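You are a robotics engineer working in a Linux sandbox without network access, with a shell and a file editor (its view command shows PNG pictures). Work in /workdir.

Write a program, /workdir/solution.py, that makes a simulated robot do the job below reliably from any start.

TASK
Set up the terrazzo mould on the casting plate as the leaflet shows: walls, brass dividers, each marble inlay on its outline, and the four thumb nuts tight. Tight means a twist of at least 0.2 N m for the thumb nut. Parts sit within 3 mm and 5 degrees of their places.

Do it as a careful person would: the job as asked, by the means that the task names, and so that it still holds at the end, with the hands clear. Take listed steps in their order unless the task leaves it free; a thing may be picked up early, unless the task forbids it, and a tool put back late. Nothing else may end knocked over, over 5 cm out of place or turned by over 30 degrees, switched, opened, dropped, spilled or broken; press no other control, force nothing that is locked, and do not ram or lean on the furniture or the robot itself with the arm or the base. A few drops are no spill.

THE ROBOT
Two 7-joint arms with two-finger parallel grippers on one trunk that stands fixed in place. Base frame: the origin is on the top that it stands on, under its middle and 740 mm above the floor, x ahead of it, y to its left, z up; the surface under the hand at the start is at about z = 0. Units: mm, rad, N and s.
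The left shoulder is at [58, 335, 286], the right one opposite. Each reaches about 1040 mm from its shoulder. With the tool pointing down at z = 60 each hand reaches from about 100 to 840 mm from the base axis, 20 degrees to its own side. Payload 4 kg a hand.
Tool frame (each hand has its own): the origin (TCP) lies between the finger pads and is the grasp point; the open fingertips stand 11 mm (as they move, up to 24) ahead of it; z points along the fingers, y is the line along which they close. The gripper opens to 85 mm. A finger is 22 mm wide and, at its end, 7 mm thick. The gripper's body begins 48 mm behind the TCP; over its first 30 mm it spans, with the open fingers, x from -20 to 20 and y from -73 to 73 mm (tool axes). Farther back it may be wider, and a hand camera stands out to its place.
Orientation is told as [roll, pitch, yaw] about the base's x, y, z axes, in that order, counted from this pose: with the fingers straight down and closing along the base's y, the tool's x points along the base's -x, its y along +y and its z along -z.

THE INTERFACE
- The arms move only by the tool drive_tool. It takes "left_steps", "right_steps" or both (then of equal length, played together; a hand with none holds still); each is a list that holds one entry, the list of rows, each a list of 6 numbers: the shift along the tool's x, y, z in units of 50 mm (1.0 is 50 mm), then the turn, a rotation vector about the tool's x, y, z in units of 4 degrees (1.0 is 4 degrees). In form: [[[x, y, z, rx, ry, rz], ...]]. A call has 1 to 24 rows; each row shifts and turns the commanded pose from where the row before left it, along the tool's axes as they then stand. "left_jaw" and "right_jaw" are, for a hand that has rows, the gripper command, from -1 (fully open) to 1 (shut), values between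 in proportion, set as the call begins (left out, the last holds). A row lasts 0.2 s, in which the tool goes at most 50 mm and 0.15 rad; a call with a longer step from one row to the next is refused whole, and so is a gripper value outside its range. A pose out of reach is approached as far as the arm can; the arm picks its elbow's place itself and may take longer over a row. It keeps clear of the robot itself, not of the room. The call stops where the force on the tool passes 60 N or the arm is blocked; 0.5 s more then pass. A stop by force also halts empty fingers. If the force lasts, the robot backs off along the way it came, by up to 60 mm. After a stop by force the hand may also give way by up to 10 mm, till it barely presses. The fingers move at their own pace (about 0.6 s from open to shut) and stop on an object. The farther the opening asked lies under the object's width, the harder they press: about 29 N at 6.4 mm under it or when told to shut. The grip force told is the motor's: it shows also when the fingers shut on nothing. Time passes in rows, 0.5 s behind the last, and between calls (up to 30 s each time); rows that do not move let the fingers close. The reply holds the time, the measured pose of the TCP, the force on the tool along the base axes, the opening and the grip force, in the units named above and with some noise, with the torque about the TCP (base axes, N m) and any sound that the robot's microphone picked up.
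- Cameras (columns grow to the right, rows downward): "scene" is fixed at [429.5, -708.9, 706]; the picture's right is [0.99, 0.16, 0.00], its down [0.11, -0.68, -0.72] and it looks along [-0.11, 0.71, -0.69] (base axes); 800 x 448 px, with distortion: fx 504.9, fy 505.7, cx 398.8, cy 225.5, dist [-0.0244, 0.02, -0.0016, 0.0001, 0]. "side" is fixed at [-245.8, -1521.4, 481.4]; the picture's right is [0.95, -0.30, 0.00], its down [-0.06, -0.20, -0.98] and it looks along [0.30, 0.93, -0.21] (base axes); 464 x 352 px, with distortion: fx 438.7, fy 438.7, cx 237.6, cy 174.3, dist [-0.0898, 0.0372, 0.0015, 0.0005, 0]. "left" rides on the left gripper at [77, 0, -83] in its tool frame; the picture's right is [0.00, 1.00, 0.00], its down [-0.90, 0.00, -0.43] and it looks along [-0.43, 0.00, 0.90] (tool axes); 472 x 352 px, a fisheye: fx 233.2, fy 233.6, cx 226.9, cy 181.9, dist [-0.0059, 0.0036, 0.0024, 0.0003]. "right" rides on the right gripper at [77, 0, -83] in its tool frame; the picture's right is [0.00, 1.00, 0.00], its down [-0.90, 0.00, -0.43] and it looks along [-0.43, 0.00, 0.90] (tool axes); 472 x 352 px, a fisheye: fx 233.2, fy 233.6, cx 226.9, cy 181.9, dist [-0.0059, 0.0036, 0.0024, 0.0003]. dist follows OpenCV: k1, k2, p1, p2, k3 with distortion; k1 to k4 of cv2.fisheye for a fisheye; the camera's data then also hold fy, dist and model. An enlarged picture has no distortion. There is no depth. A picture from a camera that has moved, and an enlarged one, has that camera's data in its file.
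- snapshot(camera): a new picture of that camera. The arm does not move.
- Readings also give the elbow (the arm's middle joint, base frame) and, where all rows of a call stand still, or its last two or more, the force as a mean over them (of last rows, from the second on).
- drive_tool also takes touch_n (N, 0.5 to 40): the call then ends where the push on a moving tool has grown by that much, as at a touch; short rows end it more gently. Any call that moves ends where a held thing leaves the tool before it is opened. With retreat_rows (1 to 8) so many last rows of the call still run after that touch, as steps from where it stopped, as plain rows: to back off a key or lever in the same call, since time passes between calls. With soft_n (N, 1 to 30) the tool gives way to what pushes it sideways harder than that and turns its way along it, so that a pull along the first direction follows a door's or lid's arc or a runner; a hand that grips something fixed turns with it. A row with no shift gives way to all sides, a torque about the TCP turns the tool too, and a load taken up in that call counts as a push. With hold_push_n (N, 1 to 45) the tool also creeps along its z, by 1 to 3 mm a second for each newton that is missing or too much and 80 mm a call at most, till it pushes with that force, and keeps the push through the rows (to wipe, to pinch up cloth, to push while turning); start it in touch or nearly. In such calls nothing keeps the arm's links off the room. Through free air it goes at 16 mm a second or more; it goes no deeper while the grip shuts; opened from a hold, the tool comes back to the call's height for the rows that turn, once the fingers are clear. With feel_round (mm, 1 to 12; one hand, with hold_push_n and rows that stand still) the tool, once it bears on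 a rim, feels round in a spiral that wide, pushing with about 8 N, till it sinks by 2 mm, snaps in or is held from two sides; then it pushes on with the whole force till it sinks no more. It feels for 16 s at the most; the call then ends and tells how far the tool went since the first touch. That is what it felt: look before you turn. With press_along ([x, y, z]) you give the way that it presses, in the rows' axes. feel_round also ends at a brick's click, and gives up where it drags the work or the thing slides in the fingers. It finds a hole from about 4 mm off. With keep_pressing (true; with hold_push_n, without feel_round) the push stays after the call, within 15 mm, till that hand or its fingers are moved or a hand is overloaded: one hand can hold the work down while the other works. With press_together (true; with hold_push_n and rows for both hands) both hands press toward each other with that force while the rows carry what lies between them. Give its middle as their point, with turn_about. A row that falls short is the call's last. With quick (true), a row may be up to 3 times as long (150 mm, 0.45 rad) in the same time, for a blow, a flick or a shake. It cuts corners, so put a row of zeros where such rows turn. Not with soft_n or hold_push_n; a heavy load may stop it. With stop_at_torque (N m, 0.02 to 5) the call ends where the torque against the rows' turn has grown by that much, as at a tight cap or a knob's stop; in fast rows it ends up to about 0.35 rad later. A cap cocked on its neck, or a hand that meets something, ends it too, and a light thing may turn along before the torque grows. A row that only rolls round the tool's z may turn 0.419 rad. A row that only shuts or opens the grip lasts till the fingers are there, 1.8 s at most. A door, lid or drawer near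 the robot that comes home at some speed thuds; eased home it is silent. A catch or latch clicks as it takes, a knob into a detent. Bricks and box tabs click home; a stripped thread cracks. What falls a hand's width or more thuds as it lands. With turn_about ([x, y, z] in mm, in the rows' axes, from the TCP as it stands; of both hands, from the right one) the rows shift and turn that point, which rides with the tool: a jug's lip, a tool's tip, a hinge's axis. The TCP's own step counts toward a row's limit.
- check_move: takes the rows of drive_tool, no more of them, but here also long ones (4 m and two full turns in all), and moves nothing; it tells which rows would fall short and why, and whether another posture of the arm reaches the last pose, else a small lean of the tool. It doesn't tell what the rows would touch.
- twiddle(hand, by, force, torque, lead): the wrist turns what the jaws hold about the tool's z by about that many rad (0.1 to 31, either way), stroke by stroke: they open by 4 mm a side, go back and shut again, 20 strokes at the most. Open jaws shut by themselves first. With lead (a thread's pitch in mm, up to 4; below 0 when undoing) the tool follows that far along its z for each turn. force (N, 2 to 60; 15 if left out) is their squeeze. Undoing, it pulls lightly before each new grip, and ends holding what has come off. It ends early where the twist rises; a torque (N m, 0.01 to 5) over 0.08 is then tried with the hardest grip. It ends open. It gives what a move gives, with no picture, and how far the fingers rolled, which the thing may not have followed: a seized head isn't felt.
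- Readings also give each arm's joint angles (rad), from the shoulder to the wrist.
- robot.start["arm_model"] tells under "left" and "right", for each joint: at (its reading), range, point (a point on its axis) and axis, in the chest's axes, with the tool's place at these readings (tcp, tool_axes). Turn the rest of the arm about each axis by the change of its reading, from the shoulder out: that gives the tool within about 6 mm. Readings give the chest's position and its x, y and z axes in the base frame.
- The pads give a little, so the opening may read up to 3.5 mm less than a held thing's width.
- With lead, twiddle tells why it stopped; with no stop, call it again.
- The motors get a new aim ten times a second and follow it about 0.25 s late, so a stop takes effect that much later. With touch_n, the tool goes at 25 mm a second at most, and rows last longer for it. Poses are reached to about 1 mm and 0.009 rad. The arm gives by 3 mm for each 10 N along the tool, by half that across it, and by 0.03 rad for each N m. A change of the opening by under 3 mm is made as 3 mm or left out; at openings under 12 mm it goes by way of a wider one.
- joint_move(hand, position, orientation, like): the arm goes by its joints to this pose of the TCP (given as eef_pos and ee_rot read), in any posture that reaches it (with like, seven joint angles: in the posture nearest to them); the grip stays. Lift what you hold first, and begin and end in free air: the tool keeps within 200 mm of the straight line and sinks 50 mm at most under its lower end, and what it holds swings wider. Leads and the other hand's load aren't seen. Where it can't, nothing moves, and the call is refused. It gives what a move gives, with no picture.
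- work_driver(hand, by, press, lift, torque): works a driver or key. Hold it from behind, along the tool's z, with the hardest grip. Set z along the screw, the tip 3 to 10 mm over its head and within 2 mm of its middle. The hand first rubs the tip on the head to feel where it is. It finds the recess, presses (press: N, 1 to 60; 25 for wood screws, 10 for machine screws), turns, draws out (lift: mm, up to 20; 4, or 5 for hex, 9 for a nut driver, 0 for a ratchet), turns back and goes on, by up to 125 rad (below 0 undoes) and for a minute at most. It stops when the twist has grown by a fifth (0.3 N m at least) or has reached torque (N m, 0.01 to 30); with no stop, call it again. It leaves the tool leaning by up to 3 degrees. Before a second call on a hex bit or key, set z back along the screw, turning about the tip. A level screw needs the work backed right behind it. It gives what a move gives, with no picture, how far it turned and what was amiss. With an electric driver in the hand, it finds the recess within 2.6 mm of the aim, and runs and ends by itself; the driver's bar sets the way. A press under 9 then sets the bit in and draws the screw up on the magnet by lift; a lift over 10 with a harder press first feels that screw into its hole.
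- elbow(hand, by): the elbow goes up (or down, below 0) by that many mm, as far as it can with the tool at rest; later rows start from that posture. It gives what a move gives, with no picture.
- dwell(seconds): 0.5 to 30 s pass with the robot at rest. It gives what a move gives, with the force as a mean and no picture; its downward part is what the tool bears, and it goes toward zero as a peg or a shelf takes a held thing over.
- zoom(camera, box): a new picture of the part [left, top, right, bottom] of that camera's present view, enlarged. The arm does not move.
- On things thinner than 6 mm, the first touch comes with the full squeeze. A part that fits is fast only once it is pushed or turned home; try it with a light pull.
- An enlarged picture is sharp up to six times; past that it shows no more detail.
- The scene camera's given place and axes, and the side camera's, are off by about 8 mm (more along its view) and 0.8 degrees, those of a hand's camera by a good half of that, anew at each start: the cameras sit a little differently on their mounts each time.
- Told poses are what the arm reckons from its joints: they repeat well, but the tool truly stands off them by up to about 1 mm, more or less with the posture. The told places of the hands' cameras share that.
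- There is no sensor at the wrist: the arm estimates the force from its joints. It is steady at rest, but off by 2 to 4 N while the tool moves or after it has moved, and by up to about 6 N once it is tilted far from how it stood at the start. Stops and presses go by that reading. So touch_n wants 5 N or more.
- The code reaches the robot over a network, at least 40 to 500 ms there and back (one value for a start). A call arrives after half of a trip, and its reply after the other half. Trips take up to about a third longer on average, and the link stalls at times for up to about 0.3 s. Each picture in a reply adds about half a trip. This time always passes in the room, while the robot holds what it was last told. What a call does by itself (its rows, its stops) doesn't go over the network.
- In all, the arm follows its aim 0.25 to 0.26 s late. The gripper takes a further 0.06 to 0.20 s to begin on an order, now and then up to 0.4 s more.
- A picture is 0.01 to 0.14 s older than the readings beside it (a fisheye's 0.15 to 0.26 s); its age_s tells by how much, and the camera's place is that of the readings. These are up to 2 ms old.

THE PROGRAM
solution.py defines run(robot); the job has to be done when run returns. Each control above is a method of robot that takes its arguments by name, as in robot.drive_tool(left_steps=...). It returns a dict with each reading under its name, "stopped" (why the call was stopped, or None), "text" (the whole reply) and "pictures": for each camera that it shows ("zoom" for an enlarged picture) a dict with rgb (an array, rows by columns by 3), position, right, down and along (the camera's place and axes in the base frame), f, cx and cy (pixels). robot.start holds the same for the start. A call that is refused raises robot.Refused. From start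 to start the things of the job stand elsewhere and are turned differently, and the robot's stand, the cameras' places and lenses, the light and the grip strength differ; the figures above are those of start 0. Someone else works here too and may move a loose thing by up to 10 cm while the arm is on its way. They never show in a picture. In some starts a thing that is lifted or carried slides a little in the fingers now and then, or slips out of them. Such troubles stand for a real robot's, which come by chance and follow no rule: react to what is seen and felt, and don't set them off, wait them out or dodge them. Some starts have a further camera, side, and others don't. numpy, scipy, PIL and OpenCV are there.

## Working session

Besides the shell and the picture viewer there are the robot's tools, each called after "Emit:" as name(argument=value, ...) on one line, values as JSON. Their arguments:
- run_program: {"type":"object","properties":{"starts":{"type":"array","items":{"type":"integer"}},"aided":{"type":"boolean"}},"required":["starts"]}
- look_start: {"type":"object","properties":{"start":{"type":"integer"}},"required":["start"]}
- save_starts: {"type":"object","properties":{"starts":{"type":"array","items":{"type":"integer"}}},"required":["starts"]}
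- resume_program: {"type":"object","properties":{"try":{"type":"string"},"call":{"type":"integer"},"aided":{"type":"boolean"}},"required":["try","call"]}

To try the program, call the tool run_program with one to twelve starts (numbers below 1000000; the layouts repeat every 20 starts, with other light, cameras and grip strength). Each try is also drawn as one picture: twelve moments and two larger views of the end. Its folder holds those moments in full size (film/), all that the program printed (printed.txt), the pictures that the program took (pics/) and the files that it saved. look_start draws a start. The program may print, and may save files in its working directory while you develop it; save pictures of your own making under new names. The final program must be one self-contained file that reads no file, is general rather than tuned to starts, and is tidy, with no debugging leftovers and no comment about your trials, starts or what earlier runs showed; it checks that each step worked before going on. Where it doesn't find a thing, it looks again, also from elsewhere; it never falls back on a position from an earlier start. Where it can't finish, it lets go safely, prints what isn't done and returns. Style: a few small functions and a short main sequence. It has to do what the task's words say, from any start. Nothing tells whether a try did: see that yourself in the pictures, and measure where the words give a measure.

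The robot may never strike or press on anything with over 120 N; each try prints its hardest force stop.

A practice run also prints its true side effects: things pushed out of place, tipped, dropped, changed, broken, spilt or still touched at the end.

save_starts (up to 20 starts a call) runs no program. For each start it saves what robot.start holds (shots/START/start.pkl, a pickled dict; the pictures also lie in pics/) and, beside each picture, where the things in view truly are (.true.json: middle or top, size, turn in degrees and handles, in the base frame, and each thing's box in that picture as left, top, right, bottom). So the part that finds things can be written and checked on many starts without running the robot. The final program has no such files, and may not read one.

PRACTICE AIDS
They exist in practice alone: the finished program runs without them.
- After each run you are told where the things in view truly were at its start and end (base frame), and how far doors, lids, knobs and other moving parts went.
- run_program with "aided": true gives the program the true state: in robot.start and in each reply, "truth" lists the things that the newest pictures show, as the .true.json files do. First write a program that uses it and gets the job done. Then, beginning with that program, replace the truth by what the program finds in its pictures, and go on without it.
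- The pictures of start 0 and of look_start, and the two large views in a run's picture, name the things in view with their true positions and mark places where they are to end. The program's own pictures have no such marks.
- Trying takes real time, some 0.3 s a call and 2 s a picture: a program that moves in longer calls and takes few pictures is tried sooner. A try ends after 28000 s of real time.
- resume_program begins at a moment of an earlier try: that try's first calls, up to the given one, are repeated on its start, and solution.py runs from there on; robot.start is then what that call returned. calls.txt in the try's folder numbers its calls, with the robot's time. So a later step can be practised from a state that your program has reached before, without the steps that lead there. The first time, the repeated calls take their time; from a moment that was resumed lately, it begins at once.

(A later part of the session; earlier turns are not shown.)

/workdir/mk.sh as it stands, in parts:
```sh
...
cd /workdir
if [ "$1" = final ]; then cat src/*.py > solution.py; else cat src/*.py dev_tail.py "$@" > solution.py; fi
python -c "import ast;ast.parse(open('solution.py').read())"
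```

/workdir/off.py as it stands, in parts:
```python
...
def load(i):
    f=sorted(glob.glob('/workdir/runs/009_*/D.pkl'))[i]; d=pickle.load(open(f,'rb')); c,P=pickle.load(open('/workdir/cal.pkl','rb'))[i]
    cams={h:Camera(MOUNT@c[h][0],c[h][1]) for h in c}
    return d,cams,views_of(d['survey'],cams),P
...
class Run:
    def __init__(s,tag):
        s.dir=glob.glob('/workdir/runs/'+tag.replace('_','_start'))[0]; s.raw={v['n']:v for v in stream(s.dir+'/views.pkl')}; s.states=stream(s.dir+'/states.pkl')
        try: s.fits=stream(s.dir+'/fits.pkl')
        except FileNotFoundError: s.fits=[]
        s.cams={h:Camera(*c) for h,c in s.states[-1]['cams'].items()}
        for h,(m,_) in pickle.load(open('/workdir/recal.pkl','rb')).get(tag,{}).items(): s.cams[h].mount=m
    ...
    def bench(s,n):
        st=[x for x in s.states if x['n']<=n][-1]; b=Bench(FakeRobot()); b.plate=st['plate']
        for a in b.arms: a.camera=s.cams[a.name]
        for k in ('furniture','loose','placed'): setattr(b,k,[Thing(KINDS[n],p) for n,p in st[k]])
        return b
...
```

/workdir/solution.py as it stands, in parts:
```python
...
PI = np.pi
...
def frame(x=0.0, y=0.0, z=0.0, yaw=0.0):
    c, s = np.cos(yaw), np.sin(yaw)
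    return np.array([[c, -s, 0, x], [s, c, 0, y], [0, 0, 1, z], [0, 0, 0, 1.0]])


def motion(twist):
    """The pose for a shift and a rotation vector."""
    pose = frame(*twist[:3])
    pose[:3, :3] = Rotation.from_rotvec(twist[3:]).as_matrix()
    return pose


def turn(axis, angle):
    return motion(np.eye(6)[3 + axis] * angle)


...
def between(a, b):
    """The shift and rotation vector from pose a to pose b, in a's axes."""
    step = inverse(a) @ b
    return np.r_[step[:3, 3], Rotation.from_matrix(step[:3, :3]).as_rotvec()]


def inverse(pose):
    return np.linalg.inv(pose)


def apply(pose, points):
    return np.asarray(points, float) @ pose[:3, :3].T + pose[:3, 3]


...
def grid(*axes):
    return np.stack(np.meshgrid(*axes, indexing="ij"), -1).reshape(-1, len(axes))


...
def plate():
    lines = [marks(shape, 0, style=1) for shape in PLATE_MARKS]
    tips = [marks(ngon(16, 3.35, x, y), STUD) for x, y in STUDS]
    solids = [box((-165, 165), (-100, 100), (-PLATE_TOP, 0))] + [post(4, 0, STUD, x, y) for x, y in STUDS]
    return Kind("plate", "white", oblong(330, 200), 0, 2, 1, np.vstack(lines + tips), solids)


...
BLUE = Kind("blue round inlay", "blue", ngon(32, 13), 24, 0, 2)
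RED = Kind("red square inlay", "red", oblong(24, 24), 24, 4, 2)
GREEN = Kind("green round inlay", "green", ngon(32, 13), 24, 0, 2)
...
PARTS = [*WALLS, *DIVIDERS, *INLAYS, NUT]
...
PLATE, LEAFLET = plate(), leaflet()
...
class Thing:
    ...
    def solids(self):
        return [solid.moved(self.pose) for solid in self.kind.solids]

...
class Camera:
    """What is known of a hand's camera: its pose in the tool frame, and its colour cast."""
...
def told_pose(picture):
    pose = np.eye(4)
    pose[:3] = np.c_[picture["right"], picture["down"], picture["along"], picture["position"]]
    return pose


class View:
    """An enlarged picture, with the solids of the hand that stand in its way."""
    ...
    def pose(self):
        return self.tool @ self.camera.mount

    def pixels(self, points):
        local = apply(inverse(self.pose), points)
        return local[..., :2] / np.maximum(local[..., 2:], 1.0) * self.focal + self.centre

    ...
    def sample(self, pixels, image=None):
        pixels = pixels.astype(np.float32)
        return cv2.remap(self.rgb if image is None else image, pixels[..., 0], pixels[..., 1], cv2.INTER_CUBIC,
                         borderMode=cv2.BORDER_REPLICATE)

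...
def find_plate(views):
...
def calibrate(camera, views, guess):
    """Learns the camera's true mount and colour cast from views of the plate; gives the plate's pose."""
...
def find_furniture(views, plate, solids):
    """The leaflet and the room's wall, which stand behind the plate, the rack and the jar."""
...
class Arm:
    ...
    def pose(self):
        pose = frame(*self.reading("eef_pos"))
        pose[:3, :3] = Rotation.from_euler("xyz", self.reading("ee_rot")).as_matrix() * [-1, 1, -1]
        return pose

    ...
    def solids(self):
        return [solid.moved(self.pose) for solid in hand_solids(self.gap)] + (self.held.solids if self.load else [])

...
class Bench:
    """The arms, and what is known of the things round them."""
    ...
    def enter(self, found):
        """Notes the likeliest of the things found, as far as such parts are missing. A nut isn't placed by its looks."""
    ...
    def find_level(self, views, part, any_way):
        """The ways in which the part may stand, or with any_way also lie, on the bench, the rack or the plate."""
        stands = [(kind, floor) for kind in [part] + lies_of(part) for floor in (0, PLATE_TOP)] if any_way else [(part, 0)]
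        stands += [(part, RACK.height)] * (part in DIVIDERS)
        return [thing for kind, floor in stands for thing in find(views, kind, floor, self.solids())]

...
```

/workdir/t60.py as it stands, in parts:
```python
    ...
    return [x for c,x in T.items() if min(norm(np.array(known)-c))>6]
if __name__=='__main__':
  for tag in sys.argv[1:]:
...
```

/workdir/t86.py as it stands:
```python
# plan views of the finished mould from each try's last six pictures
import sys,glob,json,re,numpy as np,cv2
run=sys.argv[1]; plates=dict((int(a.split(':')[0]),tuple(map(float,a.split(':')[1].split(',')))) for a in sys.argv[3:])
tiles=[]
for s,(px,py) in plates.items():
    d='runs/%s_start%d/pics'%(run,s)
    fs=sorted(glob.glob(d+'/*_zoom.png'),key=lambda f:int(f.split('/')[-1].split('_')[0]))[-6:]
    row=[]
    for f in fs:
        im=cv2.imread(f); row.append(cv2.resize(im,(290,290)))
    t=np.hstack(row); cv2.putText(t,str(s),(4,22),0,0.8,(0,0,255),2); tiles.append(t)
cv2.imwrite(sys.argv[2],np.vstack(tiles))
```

View /workdir/v/g4.png

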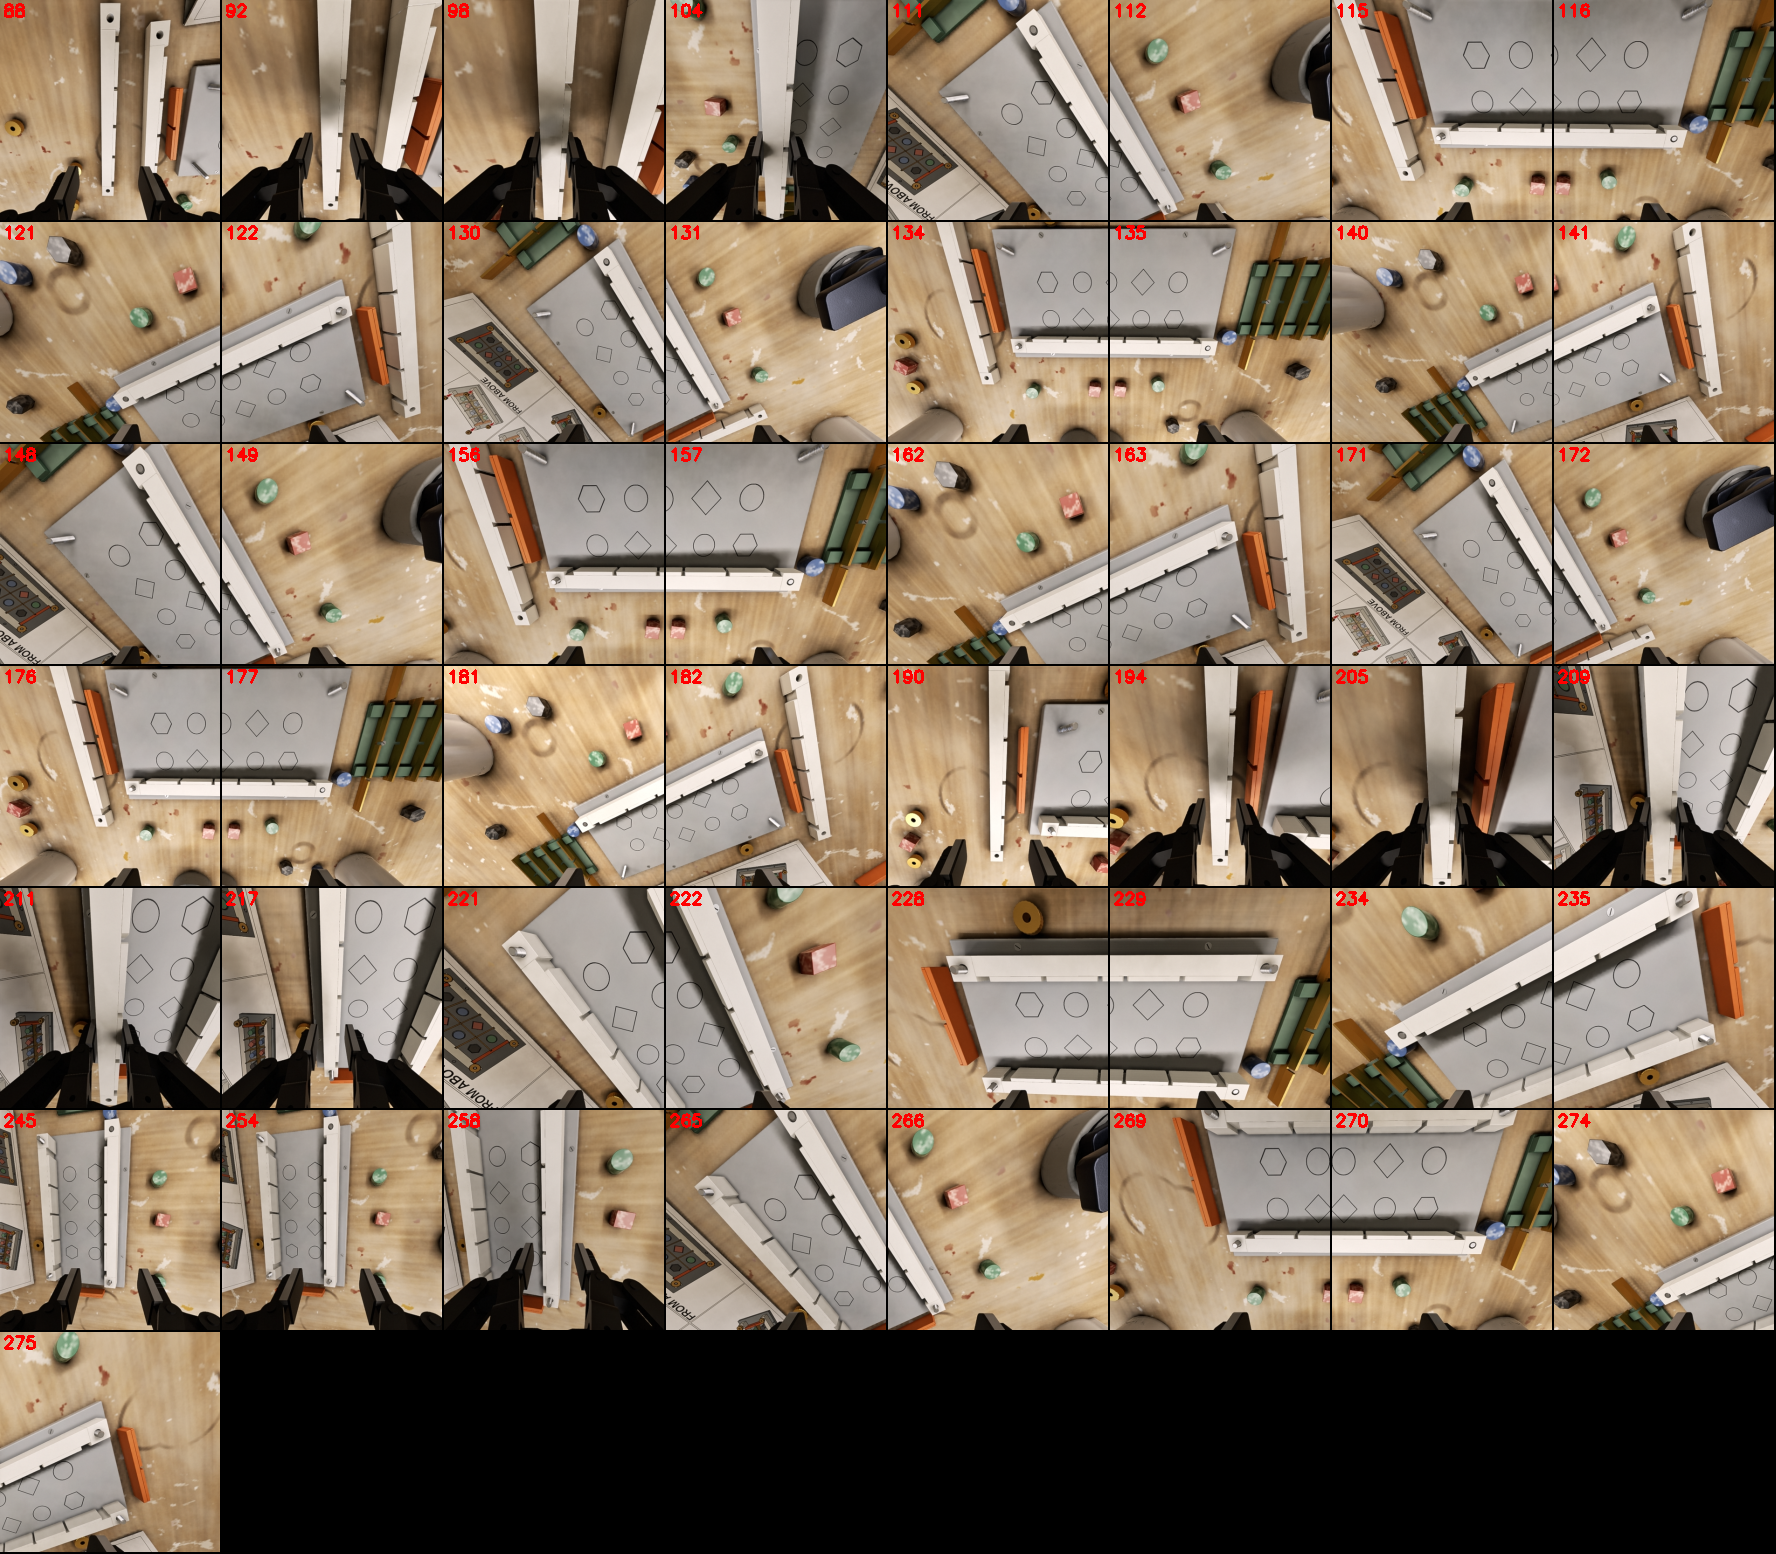

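View /workdir/v/g3.png

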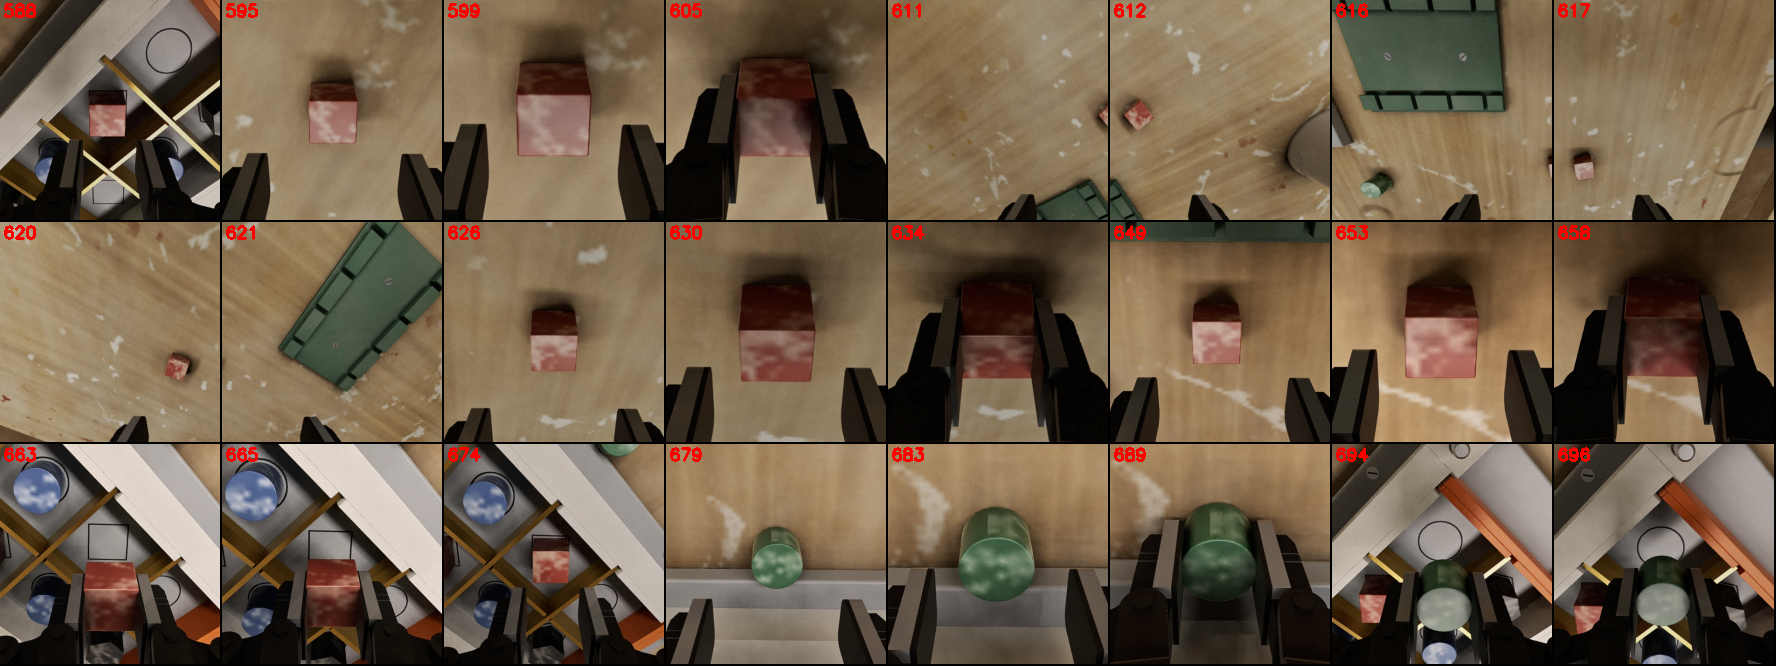

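Emit:
save_starts(starts=[117,119])

```text
shots/117: start.pkl, pics/000_scene.true.json, pics/000_right.true.json, pics/000_left.true.json, pics/000_side.true.json
shots/119: start.pkl, pics/000_scene.true.json, pics/000_right.true.json, pics/000_left.true.json, pics/000_side.true.json
```

```bash
cd /workdir; python - <<'E'
import json,glob,cv2,numpy as np
t=json.load(open('shots/117/pics/000_scene.true.json'))
t=t.get('things',t) if isinstance(t,dict) else t
for x in t:
    if 'inlay' in x['name']: print(x)
T=[]
for tag,n in (('037_start117',599),('037_start117',630),('037_start117',653),('037_start117',674),('036_start111',598),('036_start111',633)):
    im=cv2.imread('runs/%s/pics/%d_zoom.png'%(tag,n)); print(im.shape)
    h,w=im.shape[:2]; c=im[int(h*.2):int(h*.8),int(w*.2):int(w*.8)]
    c=cv2.resize(c,(590,590),interpolation=cv2.INTER_CUBIC); c=(255*(c/255.)**0.7).astype(np.uint8); cv2.putText(c,'%s/%d'%(tag[-3:],n),(3,22),0,0.8,(255,0,0),2); T.append(c)
cv2.imwrite('v/g1.png',np.vstack([np.hstack(T[:3]),np.hstack(T[3:])]))
E
python t86.py 037 v/f1.png 117:0,0 118:0,0 120:0,0
```

```text
{'name': 'round inlay', 'centre': [227.0, -234.0, 12.0], 'size': [26.0, 26.0, 24.0], 'yaw': -104.0, 'tilt': 0, 'foot_top_z': [0.0, 24.0], 'box': [458, 194, 468, 207]}
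{'name': 'round inlay', 'centre': [272.0, -52.0, 12.0], 'size': [26.0, 26.0, 24.0], 'yaw': 58.0, 'tilt': 0, 'foot_top_z': [0.0, 24.0], 'box': [409, 238, 420, 251]}
{'name': 'square inlay', 'centre': [186.0, -18.0, 12.0], 'size': [24.0, 24.0, 24.0], 'yaw': -93.0, 'tilt': 0, 'foot_top_z': [0.0, 24.0], 'box': [431, 261, 445, 277]}
{'name': 'square inlay', 'centre': [372.0, -513.0, 12.0], 'size': [24.0, 24.0, 24.0], 'yaw': 24.0, 'tilt': 0, 'foot_top_z': [0.0, 24.0], 'box': [456, 109, 465, 122]}
{'name': 'round inlay', 'centre': [287.0, -307.0, 12.0], 'size': [26.0, 26.0, 24.0], 'yaw': 14.0, 'tilt': 0, 'foot_top_z': [0.0, 24.0], 'box': [449, 167, 460, 180]}
{'name': 'round inlay', 'centre': [259.0, 47.0, 12.0], 'size': [26.0, 26.0, 24.0], 'yaw': -74.0, 'tilt': 0, 'foot_top_z': [0.0, 24.0], 'box': [395, 270, 405, 284]}
{'name': 'hexagon inlay', 'centre': [159.0, -231.0, 12.0], 'size': [30.0, 26.0, 24.0], 'yaw': -47.0, 'tilt': 0, 'foot_top_z': [0.0, 24.0], 'box': [479, 205, 491, 220]}
{'name': 'hexagon inlay', 'centre': [218.0, -120.0, 12.0], 'size': [30.0, 26.0, 24.0], 'yaw': -12.0, 'tilt': 0, 'foot_top_z': [0.0, 24.0], 'box': [440, 226, 452, 241]}
(472, 472, 3)
(472, 472, 3)
(472, 472, 3)
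(472, 472, 3)
(472, 472, 3)
(472, 472, 3)
```

View /workdir/v/g1.png

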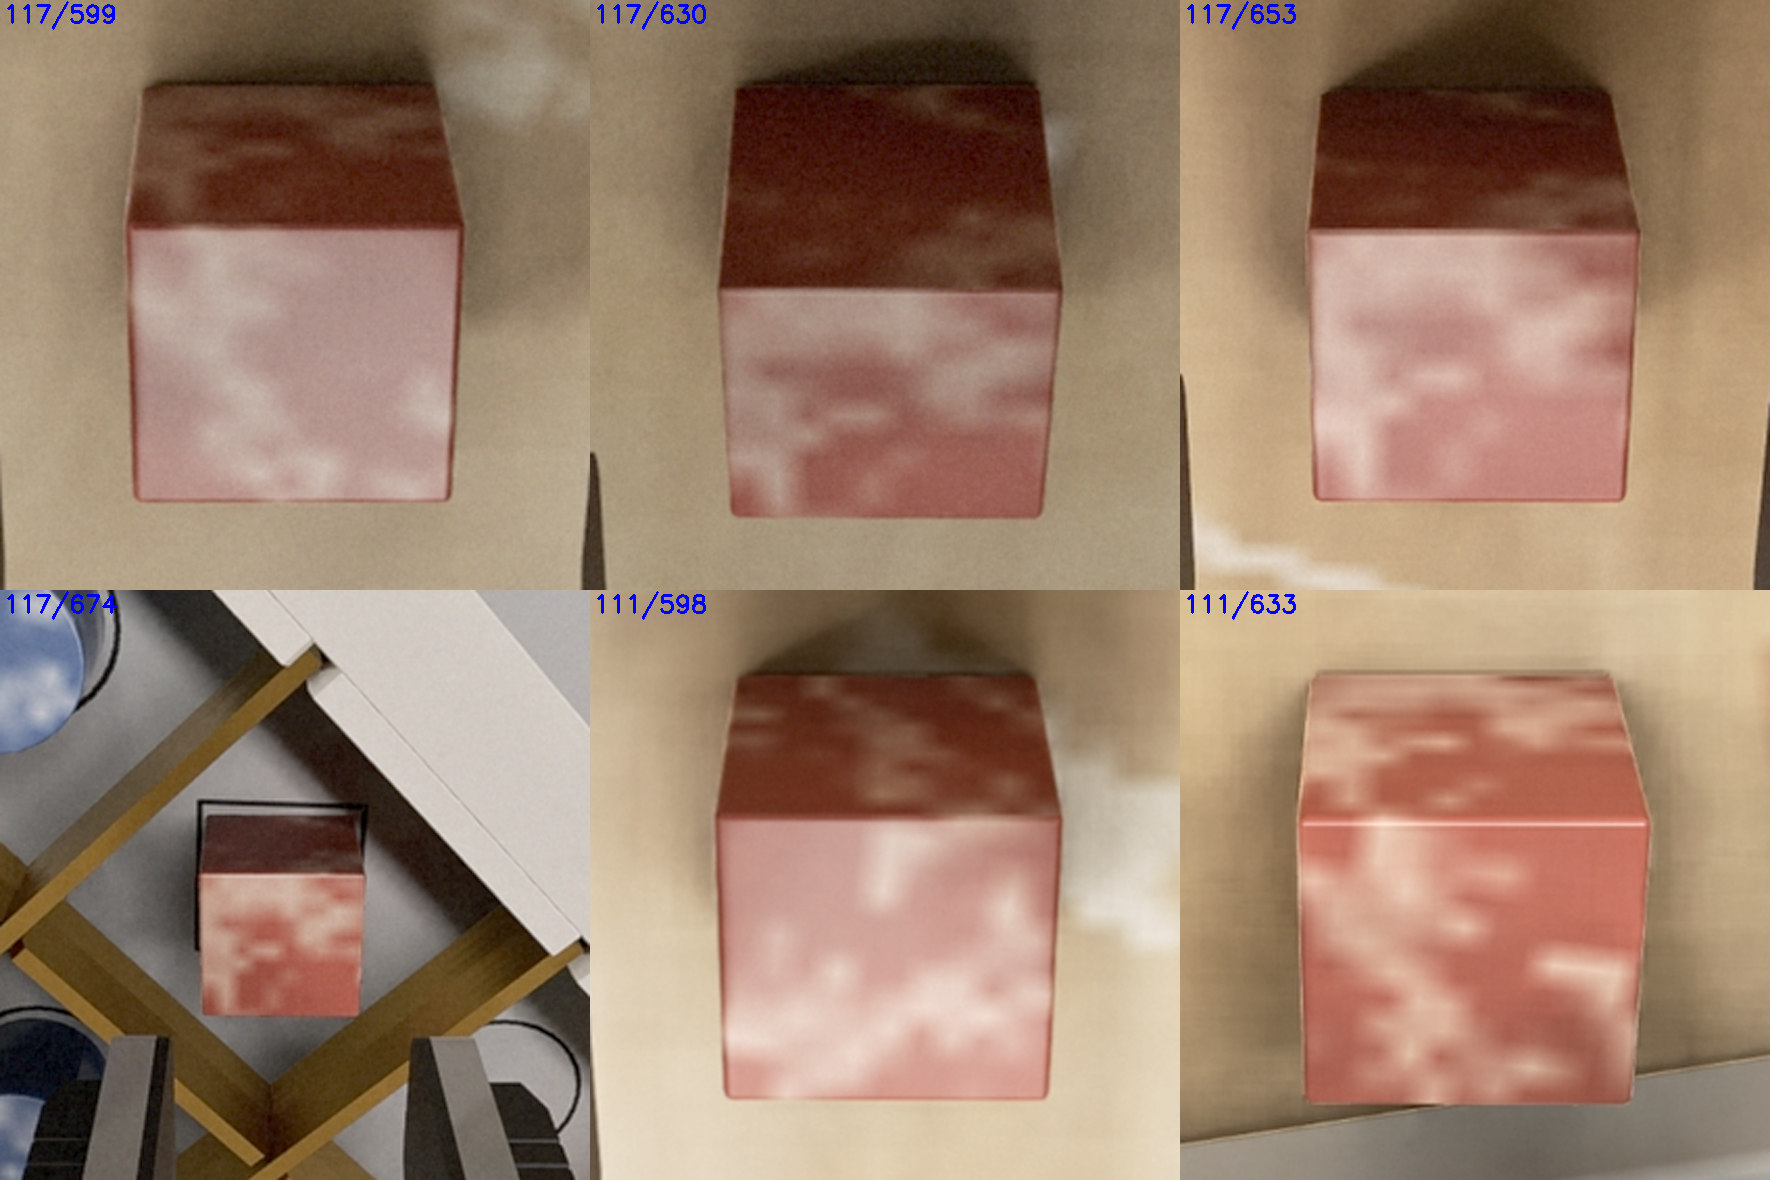

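View /workdir/v/f1.png

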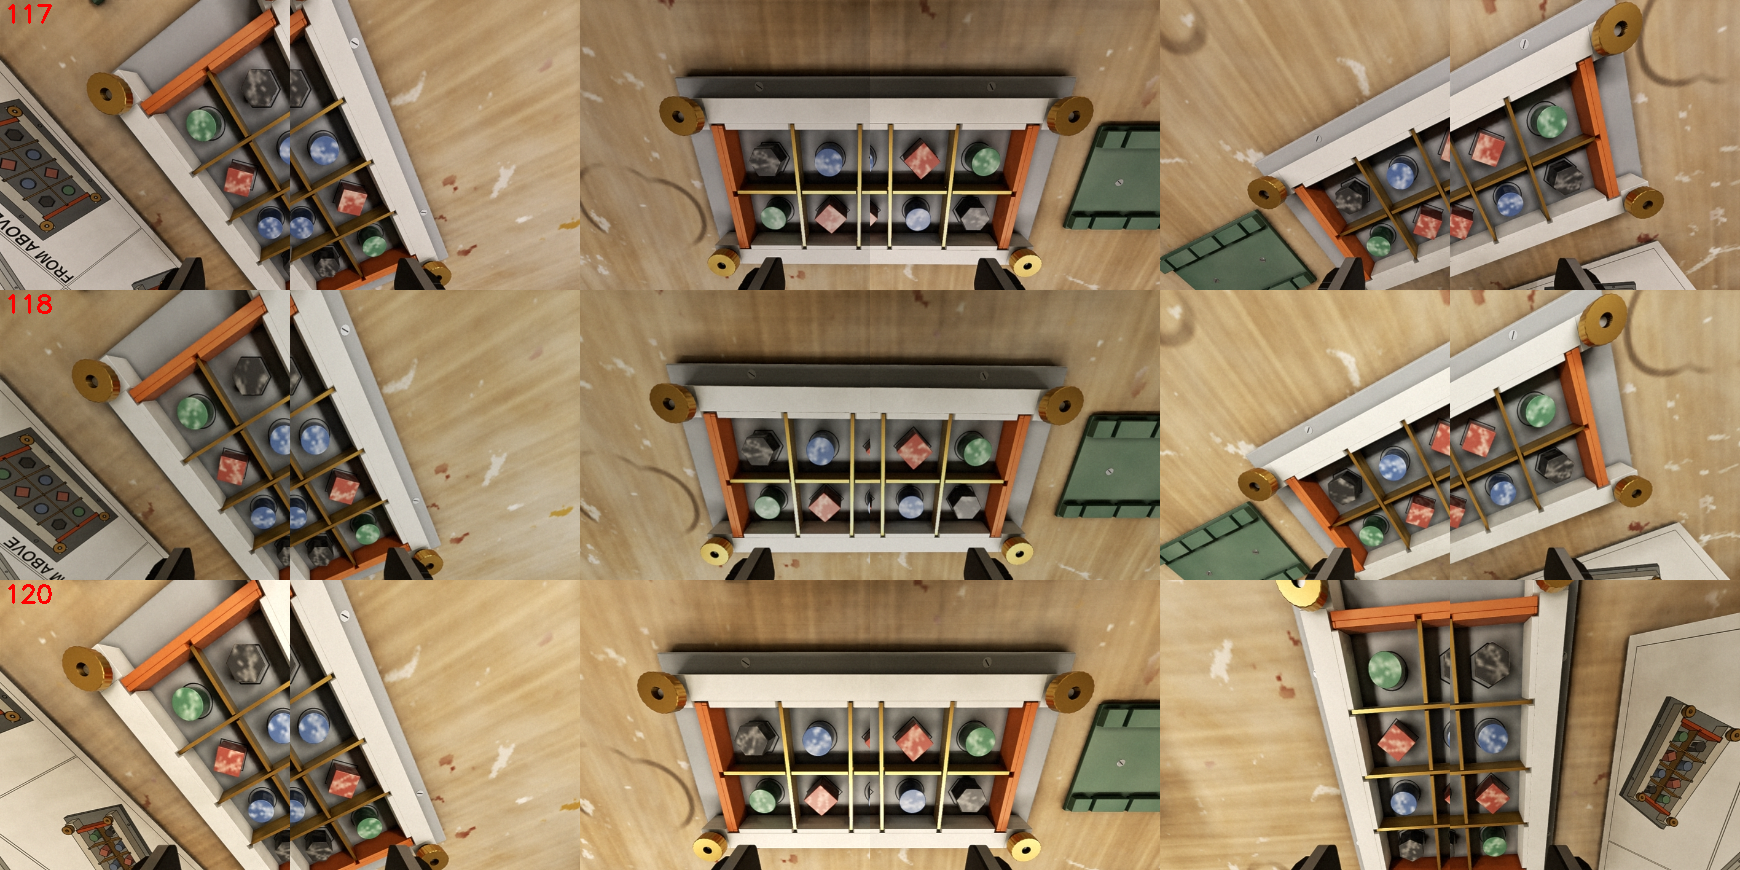

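```bash
cd /workdir
cat off.py | head -40; cat ov.py | head -30; cat > t90.py <<'E'
import glob,pickle,contextlib,sys,numpy as np,cv2
exec(open('solution.py').read())
def loadall(p):
    out=[]
    with open(p,'rb') as f, contextlib.suppress(EOFError):
        while True: out.append(pickle.load(f))
    return out
res=[]
for d in sorted(glob.glob('runs/03[25]_start*')):
    F=[f for f in loadall(d+'/fits.pkl') if f['kind']=='red square inlay' and len(f['views'])==1 and list(f['slack'][:2])==[2.5,2.5]]
    want={f['views'][0] for f in F}; V={v['n']:v for v in loadall(d+'/views.pkl') if v['n'] in want}; st=loadall(d+'/states.pkl')[-1]
    for f in F:
        v=V[f['views'][0]]; rgb=cv2.imdecode(v['jpg'],1)
        res.append(dict(tag=d[5:].replace('_start','_'),n=v['n'],pic=dict(rgb=rgb,f=v['f'],cx=v['c'][0],cy=v['c'][1]),cam=st['cams'][v['hand']],tcp=v['tcp'],gap=v['gap'],pose=f['pose'],score=f['score']))
pickle.dump(res,open('cubes.pkl','wb')); print(len(res))
T=[]
for r in res:
    view=View(r['pic'],Camera(*r['cam']),r['tcp'],r['gap']); g=grid(np.linspace(-11,11,64),np.linspace(-11,11,64),[12]).reshape(64,64,3)
    mid=r['pose']@frame(z=12); eye=apply(inverse(mid),view.pose[:3,3]); col=[]
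    for rot in (np.eye(4),turn(1,np.sign(eye[0])*PI/2)):
        p=view.sample(view.pixels(apply(mid@rot,g)))[...,1]; p=(p-p.mean())/p.std()*45+128; col.append(np.pad(np.clip(p,0,255),2))
    t=np.vstack([np.zeros((12,68))]+col).astype(np.uint8); cv2.putText(t,'%s/%d'%(r['tag'][4:],r['n']),(0,10),0,0.38,255,1); T.append(t)
N=25; T+=[T[0]*0]*(-len(T)%N)
cv2.imwrite('v/g1.png',np.vstack([np.hstack(T[i:i+N]) for i in range(0,len(T),N)]))
E
time python t90.py
```

```text
import glob,pickle,time,json,sys
exec(''.join(open(f).read() for f in sorted(glob.glob('/workdir/src/[1-9]_*.py'))))
from u import grid as mosaic
np.set_printoptions(precision=3,suppress=True,linewidth=170)
def draw(view,things,solids=(),scale=1):
    im=np.clip(view.rgb,0,255).astype(np.uint8)[...,::-1].copy()
    if scale!=1: im=cv2.resize(im,None,fx=scale,fy=scale,interpolation=cv2.INTER_CUBIC)
    for t in things:
        tr=traces_of([view],t.kind,t.pose,solids)
        if not tr: continue
        tr=tr[0]
        w,c=tr.peaks(); s=(c*(abs(w)<1.2)).max(1)
        for p,k in zip((tr.pixels+.5)*scale-.5,s): cv2.circle(im,tuple(np.round(p).astype(int)),0 if scale<1.5 else 1,(0,255,0) if k>.5 else (255,0,255),-1)
    return im
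def views_of(pics,cams): return [View(p,cams[p['hand']],p['tcp'],85) for p in pics]
MOUNT=frame(77,0,-83); MOUNT[:3,:3]=np.array([[0,1,0],[-np.cos(.4446),0,-np.sin(.4446)],[-np.sin(.4446),0,np.cos(.4446)]]).T
def pp(T): return np.r_[T[:3,3],np.degrees(Rotation.from_matrix(T[:3,:3]).as_euler('xyz'))]
def load(i):
    f=sorted(glob.glob('/workdir/runs/009_*/D.pkl'))[i]; d=pickle.load(open(f,'rb')); c,P=pickle.load(open('/workdir/cal.pkl','rb'))[i]
    cams={h:Camera(MOUNT@c[h][0],c[h][1]) for h in c}
    return d,cams,views_of(d['survey'],cams),P
def rect(v,pose,xs,ys,s,step=10):
    us=np.arange(*xs,1/s); vs=np.arange(ys[1],ys[0],-1/s)
    X=apply(pose,np.stack(np.broadcast_arrays(us[None],vs[:,None],0),-1))
    im=np.clip(v.sample(v.pixels(X)),0,255).astype(np.uint8)[...,::-1].copy()
    for x in range(int(np.ceil(xs[0]/step))*step,int(xs[1]),step):
        c=int(round((x-xs[0])*s))
        if x%(2*step)==0: cv2.putText(im,str(x),(c-8,12),0,.35,(255,0,0))
        for y in range(int(np.ceil(ys[0]/step))*step,int(ys[1]),step):
            r=int(round((ys[1]-y)*s)); cv2.circle(im,(c,r),1,(255,0,0),-1)
            if y%(2*step)==0: cv2.putText(im,str(y),(1,r+4),0,.35,(255,0,0))
    return im
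class FakeRobot:
    def __init__(s,i=0): s.start=pickle.load(open(f'/workdir/shots/{i}/start.pkl','rb'))
def fake_arms(i=0):
    r=FakeRobot(i); R=dict(r.start); return Bench(r).arms
def show(p):
    g=p.grip; pitch=np.degrees(np.arcsin(g[2,0])); roll=np.degrees(np.arcsin(g[2,1])); tip=apply(g,[0,0,tip_reach(width_of(p.thing.kind))])
    return '%s c%.1f off%.0f d%.0f p%.0f r%.0f o%.0f %s'%(p.arm.name[0],p.cost,tip[0],p.thing.kind.height-tip[2],pitch,roll,p.opening-width_of(p.thing.kind),'RELAY' if p.target is None else '')
def stream(fn):
from off import *
import os
if os.path.exists('v/a.png'): os.remove('v/a.png')
r=Run(sys.argv[1]); ns=[min(r.raw,key=lambda k:abs(k-int(n))) for n in sys.argv[2:]]; c=min(len(ns),2 if len(ns)<=4 else 3 if len(ns)<=6 else 4)
cv2.imwrite('v/a.png',mosaic([r.overlay(n,{1:1.8,2:1.5,3:1.1,4:.85}[c]) for n in ns],c))
62
real	0m4.796s
user	0m1.886s
sys	0m1.533s
```

View /workdir/v/g1.png

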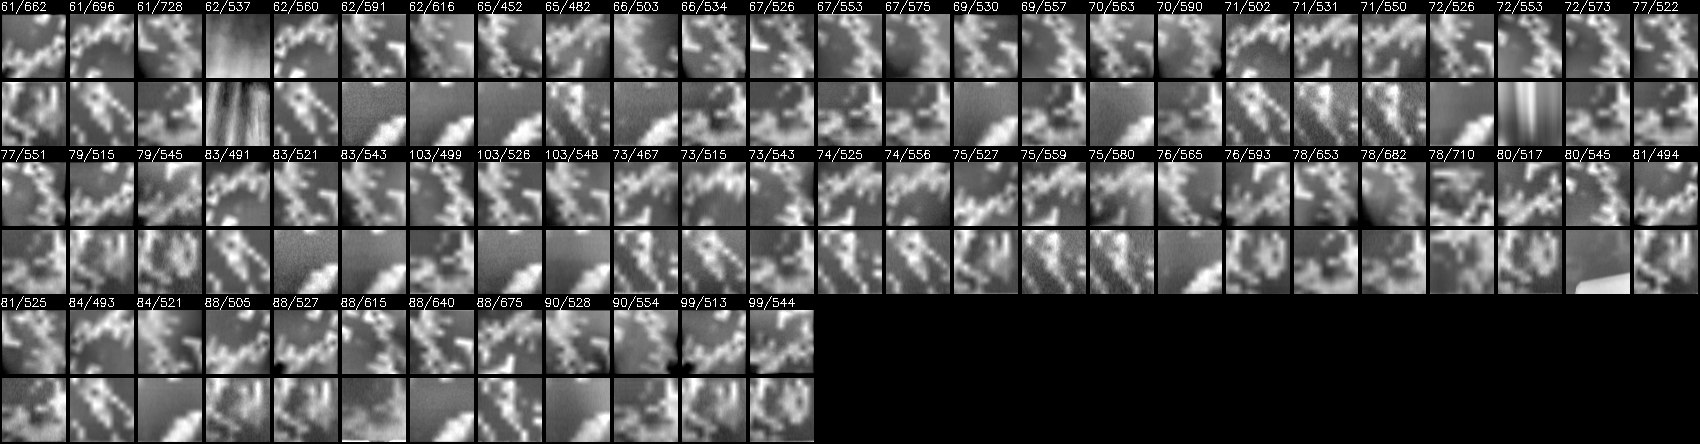

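```bash
cd /workdir; cat > t91.py <<'E'
import pickle,numpy as np,cv2,itertools
exec(open('solution.py').read())
R=[r for r in pickle.load(open('cubes.pkl','rb')) if r['score']>0.5 and (r['tag'],r['n']) not in(('035_78',710),)]
def face(view,pose,lo,hi):
    s=np.arange(-10.5,10.6,0.5); pts=apply(pose,grid(s,s,[12])).reshape(len(s),-1,3)
    g=view.sample(view.pixels(pts))[...,1]
    return cv2.GaussianBlur(g,(0,0),lo)-cv2.GaussianBlur(g,(0,0),hi)
def match(a,b,m): return max(cv2.matchTemplate(a,np.ascontiguousarray(np.rot90(b[m:-m,m:-m],k)),cv2.TM_CCOEFF_NORMED).max() for k in range(4))
for r in R:
    r['view']=View(r['pic'],Camera(*r['cam']),r['tcp'],r['gap']); r['mid']=r['pose']@frame(z=12); r['rot']=turn(1,np.sign(apply(inverse(r['mid']),r['view'].pose[:3,3])[0])*PI/2)
for lo,hi,m in((1,8,3),(1,8,6),(1,5,4),(1,5,6),(1.5,5,6),(1,3,5),(1,12,6)):
    T=[face(r['view'],r['mid'],lo,hi) for r in R]; S=[face(r['view'],r['mid']@r['rot'],lo,hi) for r in R]
    same=[match(T[j],T[i],m) for i,j in itertools.combinations(range(len(R)),2) if R[i]['tag']==R[j]['tag']]
    anyt=[match(T[j],T[i],m) for i,j in itertools.combinations(range(len(R)),2)]
    side=[match(S[j],T[i],m) for i in range(0,len(R),2) for j in range(len(R))]
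    p=lambda x,q:np.percentile(x,q).round(2)
    print(lo,hi,m,'same run',p(same,[0,5,25,50]),'any',p(anyt,[0,1,5,50]),'side',p(side,[50,95,99,100]))
E
python t91.py; cat > replay.py <<'E'
# rebuilds a dev state (states.pkl) from a clean try's first pictures
import sys,glob,json,pickle,numpy as np,cv2
exec(''.join(open(f).read() for f in sorted(glob.glob('/workdir/src/[1-9]_*.py'))))
class FakeRobot:
    def __init__(s,i): s.start=pickle.load(open(f'/workdir/shots/{i}/start.pkl','rb'))
def name(k): return k.name
def files(tag): return sorted(glob.glob('/workdir/runs/%s/pics/*_zoom.png'%tag.replace('_','_start')),key=lambda f:int(f.split('/')[-1].split('_')[0]))
def view_at(f,arm,told,gap=85):
    j=json.load(open(f[:-3]+'json')); j['rgb']=cv2.imread(f)[...,::-1]; P=told_pose(j); P[:3,:3]=Rotation.from_matrix(P[:3,:3]).as_matrix()
    return View(j,arm.camera,P@inverse(told),gap)
def rebuild(tag):
    b=Bench(FakeRobot(tag.split('_')[1])); L,R=b.arms; told={a.name:a.camera.mount.copy() for a in b.arms}; fs=files(tag)
    V=[view_at(f,a,told[a.name]) for f,a in zip(fs,[L]*6+[R]*12+[L]*6)]
    g=find_plate(V[:12]); poses=[calibrate(R.camera,V[12:18],g),calibrate(L.camera,V[18:24],g)]
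    b.plate=poses[0]@motion(between(*poses)/2); b.furniture=[Thing(PLATE,b.plate)]; b.furniture+=find_furniture(V[:12],b.plate,b.solids())
    for part in PARTS: b.enter(b.find_level(V[:12],part,any_way=False))
    return b,told
if __name__=='__main__':
    tag=sys.argv[1]; b,told=rebuild(tag)
    st=dict(n=0,plate=b.plate,told=told,cams={a.name:(a.camera.mount,a.camera.balance) for a in b.arms},**{k:[(t.kind.name,t.pose) for t in getattr(b,k)] for k in('furniture','loose','placed')})
    pickle.dump(st,open('/workdir/runs/%s/states.pkl'%tag.replace('_','_start'),'wb')); print(b.plate[:3,3],[(t.kind.name,t.pose[:2,3].round().tolist()) for t in b.loose])
E
(python replay.py 037_117 & python replay.py 037_119; wait); sed -n 40,80p off.py; sed -n '555,566p' runs/037_start117/calls.txt
```

```text
1 8 3 same run [0.63 0.65 0.69 0.71] any [0.61 0.64 0.66 0.76] side [0.33 0.48 0.52 0.58]
1 8 6 same run [0.69 0.7  0.73 0.76] any [0.66 0.69 0.71 0.82] side [0.49 0.61 0.64 0.7 ]
1 5 4 same run [0.56 0.57 0.6  0.64] any [0.54 0.57 0.59 0.69] side [0.33 0.48 0.5  0.52]
1 5 6 same run [0.61 0.62 0.65 0.68] any [0.57 0.61 0.63 0.74] side [0.46 0.57 0.59 0.62]
1.5 5 6 same run [0.63 0.65 0.67 0.71] any [0.6  0.64 0.66 0.77] side [0.47 0.59 0.62 0.65]
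1 3 5 same run [0.5  0.5  0.54 0.57] any [0.47 0.49 0.52 0.62] side [0.36 0.44 0.49 0.52]
1 12 6 same run [0.68 0.71 0.76 0.79] any [0.57 0.67 0.72 0.85] side [0.53 0.63 0.67 0.75]
[384.94929621 -50.3439798   15.        ] [('side wall', [336.0, 251.0]), ('side wall', [373.0, 151.0]), ('end wall', [310.0, 316.0]), ('end wall', [156.0, 141.0]), ('long divider', [383.0, -246.0]), ('short divider', [384.0, -360.0]), ('short divider', [384.0, -321.0]), ('short divider', [383.0, -400.0]), ('black hexagon inlay', [218.0, -121.0]), ('black hexagon inlay', [160.0, -231.0]), ('blue round inlay', [286.0, -307.0]), ('blue round inlay', [260.0, 47.0]), ('red square inlay', [370.0, -513.0]), ('red square inlay', [187.0, -19.0]), ('green round inlay', [226.0, -234.0]), ('green round inlay', [272.0, -53.0]), ('thumb nut', [405.0, 361.0]), ('thumb nut', [535.0, 303.0]), ('thumb nut', [540.0, 223.0]), ('thumb nut', [488.0, 355.0])]
[334.0206629  -50.24557351  15.        ] [('side wall', [334.0, 176.0]), ('side wall', [356.0, 250.0]), ('end wall', [643.0, 300.0]), ('end wall', [345.0, 139.0]), ('long divider', [334.0, -281.0]), ('short divider', [334.0, -361.0]), ('short divider', [334.0, -321.0]), ('short divider', [334.0, -401.0]), ('black hexagon inlay', [207.0, -398.0]), ('black hexagon inlay', [70.0, -163.0]), ('blue round inlay', [60.0, -241.0]), ('blue round inlay', [275.0, -239.0]), ('red square inlay', [214.0, 346.0]), ('red square inlay', [164.0, -41.0]), ('green round inlay', [160.0, 91.0]), ('green round inlay', [177.0, -120.0]), ('thumb nut', [166.0, 346.0]), ('thumb nut', [265.0, 325.0]), ('thumb nut', [362.0, 417.0]), ('thumb nut', [452.0, 25.0])]
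def stream(fn):
    out=[]
    with open(fn,'rb') as f:
        while True:
            try: out.append(pickle.load(f))
            except EOFError: return out
KINDS={k.name:k for k in PARTS+[PLATE,RACK,JAR,LEAFLET,BACK]}
KINDS.update({'%s/%d'%(p.name,i):l for p in PARTS for i,l in enumerate(lies_of(p))})
NAME={v:k for k,v in KINDS.items()}
class Run:
    def __init__(s,tag):
        s.dir=glob.glob('/workdir/runs/'+tag.replace('_','_start'))[0]; s.raw={v['n']:v for v in stream(s.dir+'/views.pkl')}; s.states=stream(s.dir+'/states.pkl')
        try: s.fits=stream(s.dir+'/fits.pkl')
        except FileNotFoundError: s.fits=[]
        s.cams={h:Camera(*c) for h,c in s.states[-1]['cams'].items()}
        for h,(m,_) in pickle.load(open('/workdir/recal.pkl','rb')).get(tag,{}).items(): s.cams[h].mount=m
    def view(s,n):
        r=s.raw[n]
        v=View(dict(rgb=cv2.imdecode(r['jpg'],1),f=r['f'],cx=r['c'][0],cy=r['c'][1]),s.cams[r['hand']],r['tcp'],r['gap']); v.truth=r.get('truth')
        v.tcp,v.n,v.gap,v.arm=r['tcp'],n,r['gap'],r['hand']; return v
    def bench(s,n):
        st=[x for x in s.states if x['n']<=n][-1]; b=Bench(FakeRobot()); b.plate=st['plate']
        for a in b.arms: a.camera=s.cams[a.name]
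        for k in ('furniture','loose','placed'): setattr(b,k,[Thing(KINDS[n],p) for n,p in st[k]])
        return b
    def overlay(s,n,scale=1):
        v=s.view(n); F=[f for f in s.fits if n in f['views']]; im=None
        base=np.clip(v.rgb,0,255).astype(np.uint8)[...,::-1]; im=cv2.resize(base,None,fx=scale,fy=scale,interpolation=cv2.INTER_CUBIC)
        for f in F:
            if any(g['kind']==f['kind'] and g['score']>f['score'] and norm(g['pose'][:3,3]-f['pose'][:3,3])<10 for g in F): continue
            k=KINDS.get(f['kind']) or s.bench(n).mould()
            if k in PARTS and f['slack'][2]>0: k=k.gripped
            for tr in traces_of([v],k,f['pose'],[Solid(*x) for x in f['solids']]):
                w,c=tr.peaks(); q=(c*(abs(w)<1.2)).max(1)
                for p,g in zip((tr.pixels+.5)*scale-.5,q): cv2.circle(im,tuple(np.round(p).astype(int)),0 if scale<1.5 else 1,(0,255,0) if g>.5 else (255,0,255),-1)
        cv2.putText(im,str(n),(4,16),0,.6,(0,0,255),2); return im
555 1040.3 s drive_tool
556 1041.7 s drive_tool
557 1041.9 s zoom
558 1043.9 s drive_tool
559 1045.7 s drive_tool
560 1047.3 s drive_tool
561 1052.4 s drive_tool
562 1054.4 s drive_tool
563 1054.7 s zoom
564 1055.0 s zoom
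565 1059.7 s drive_tool
566 1060.7 s drive_tool
```

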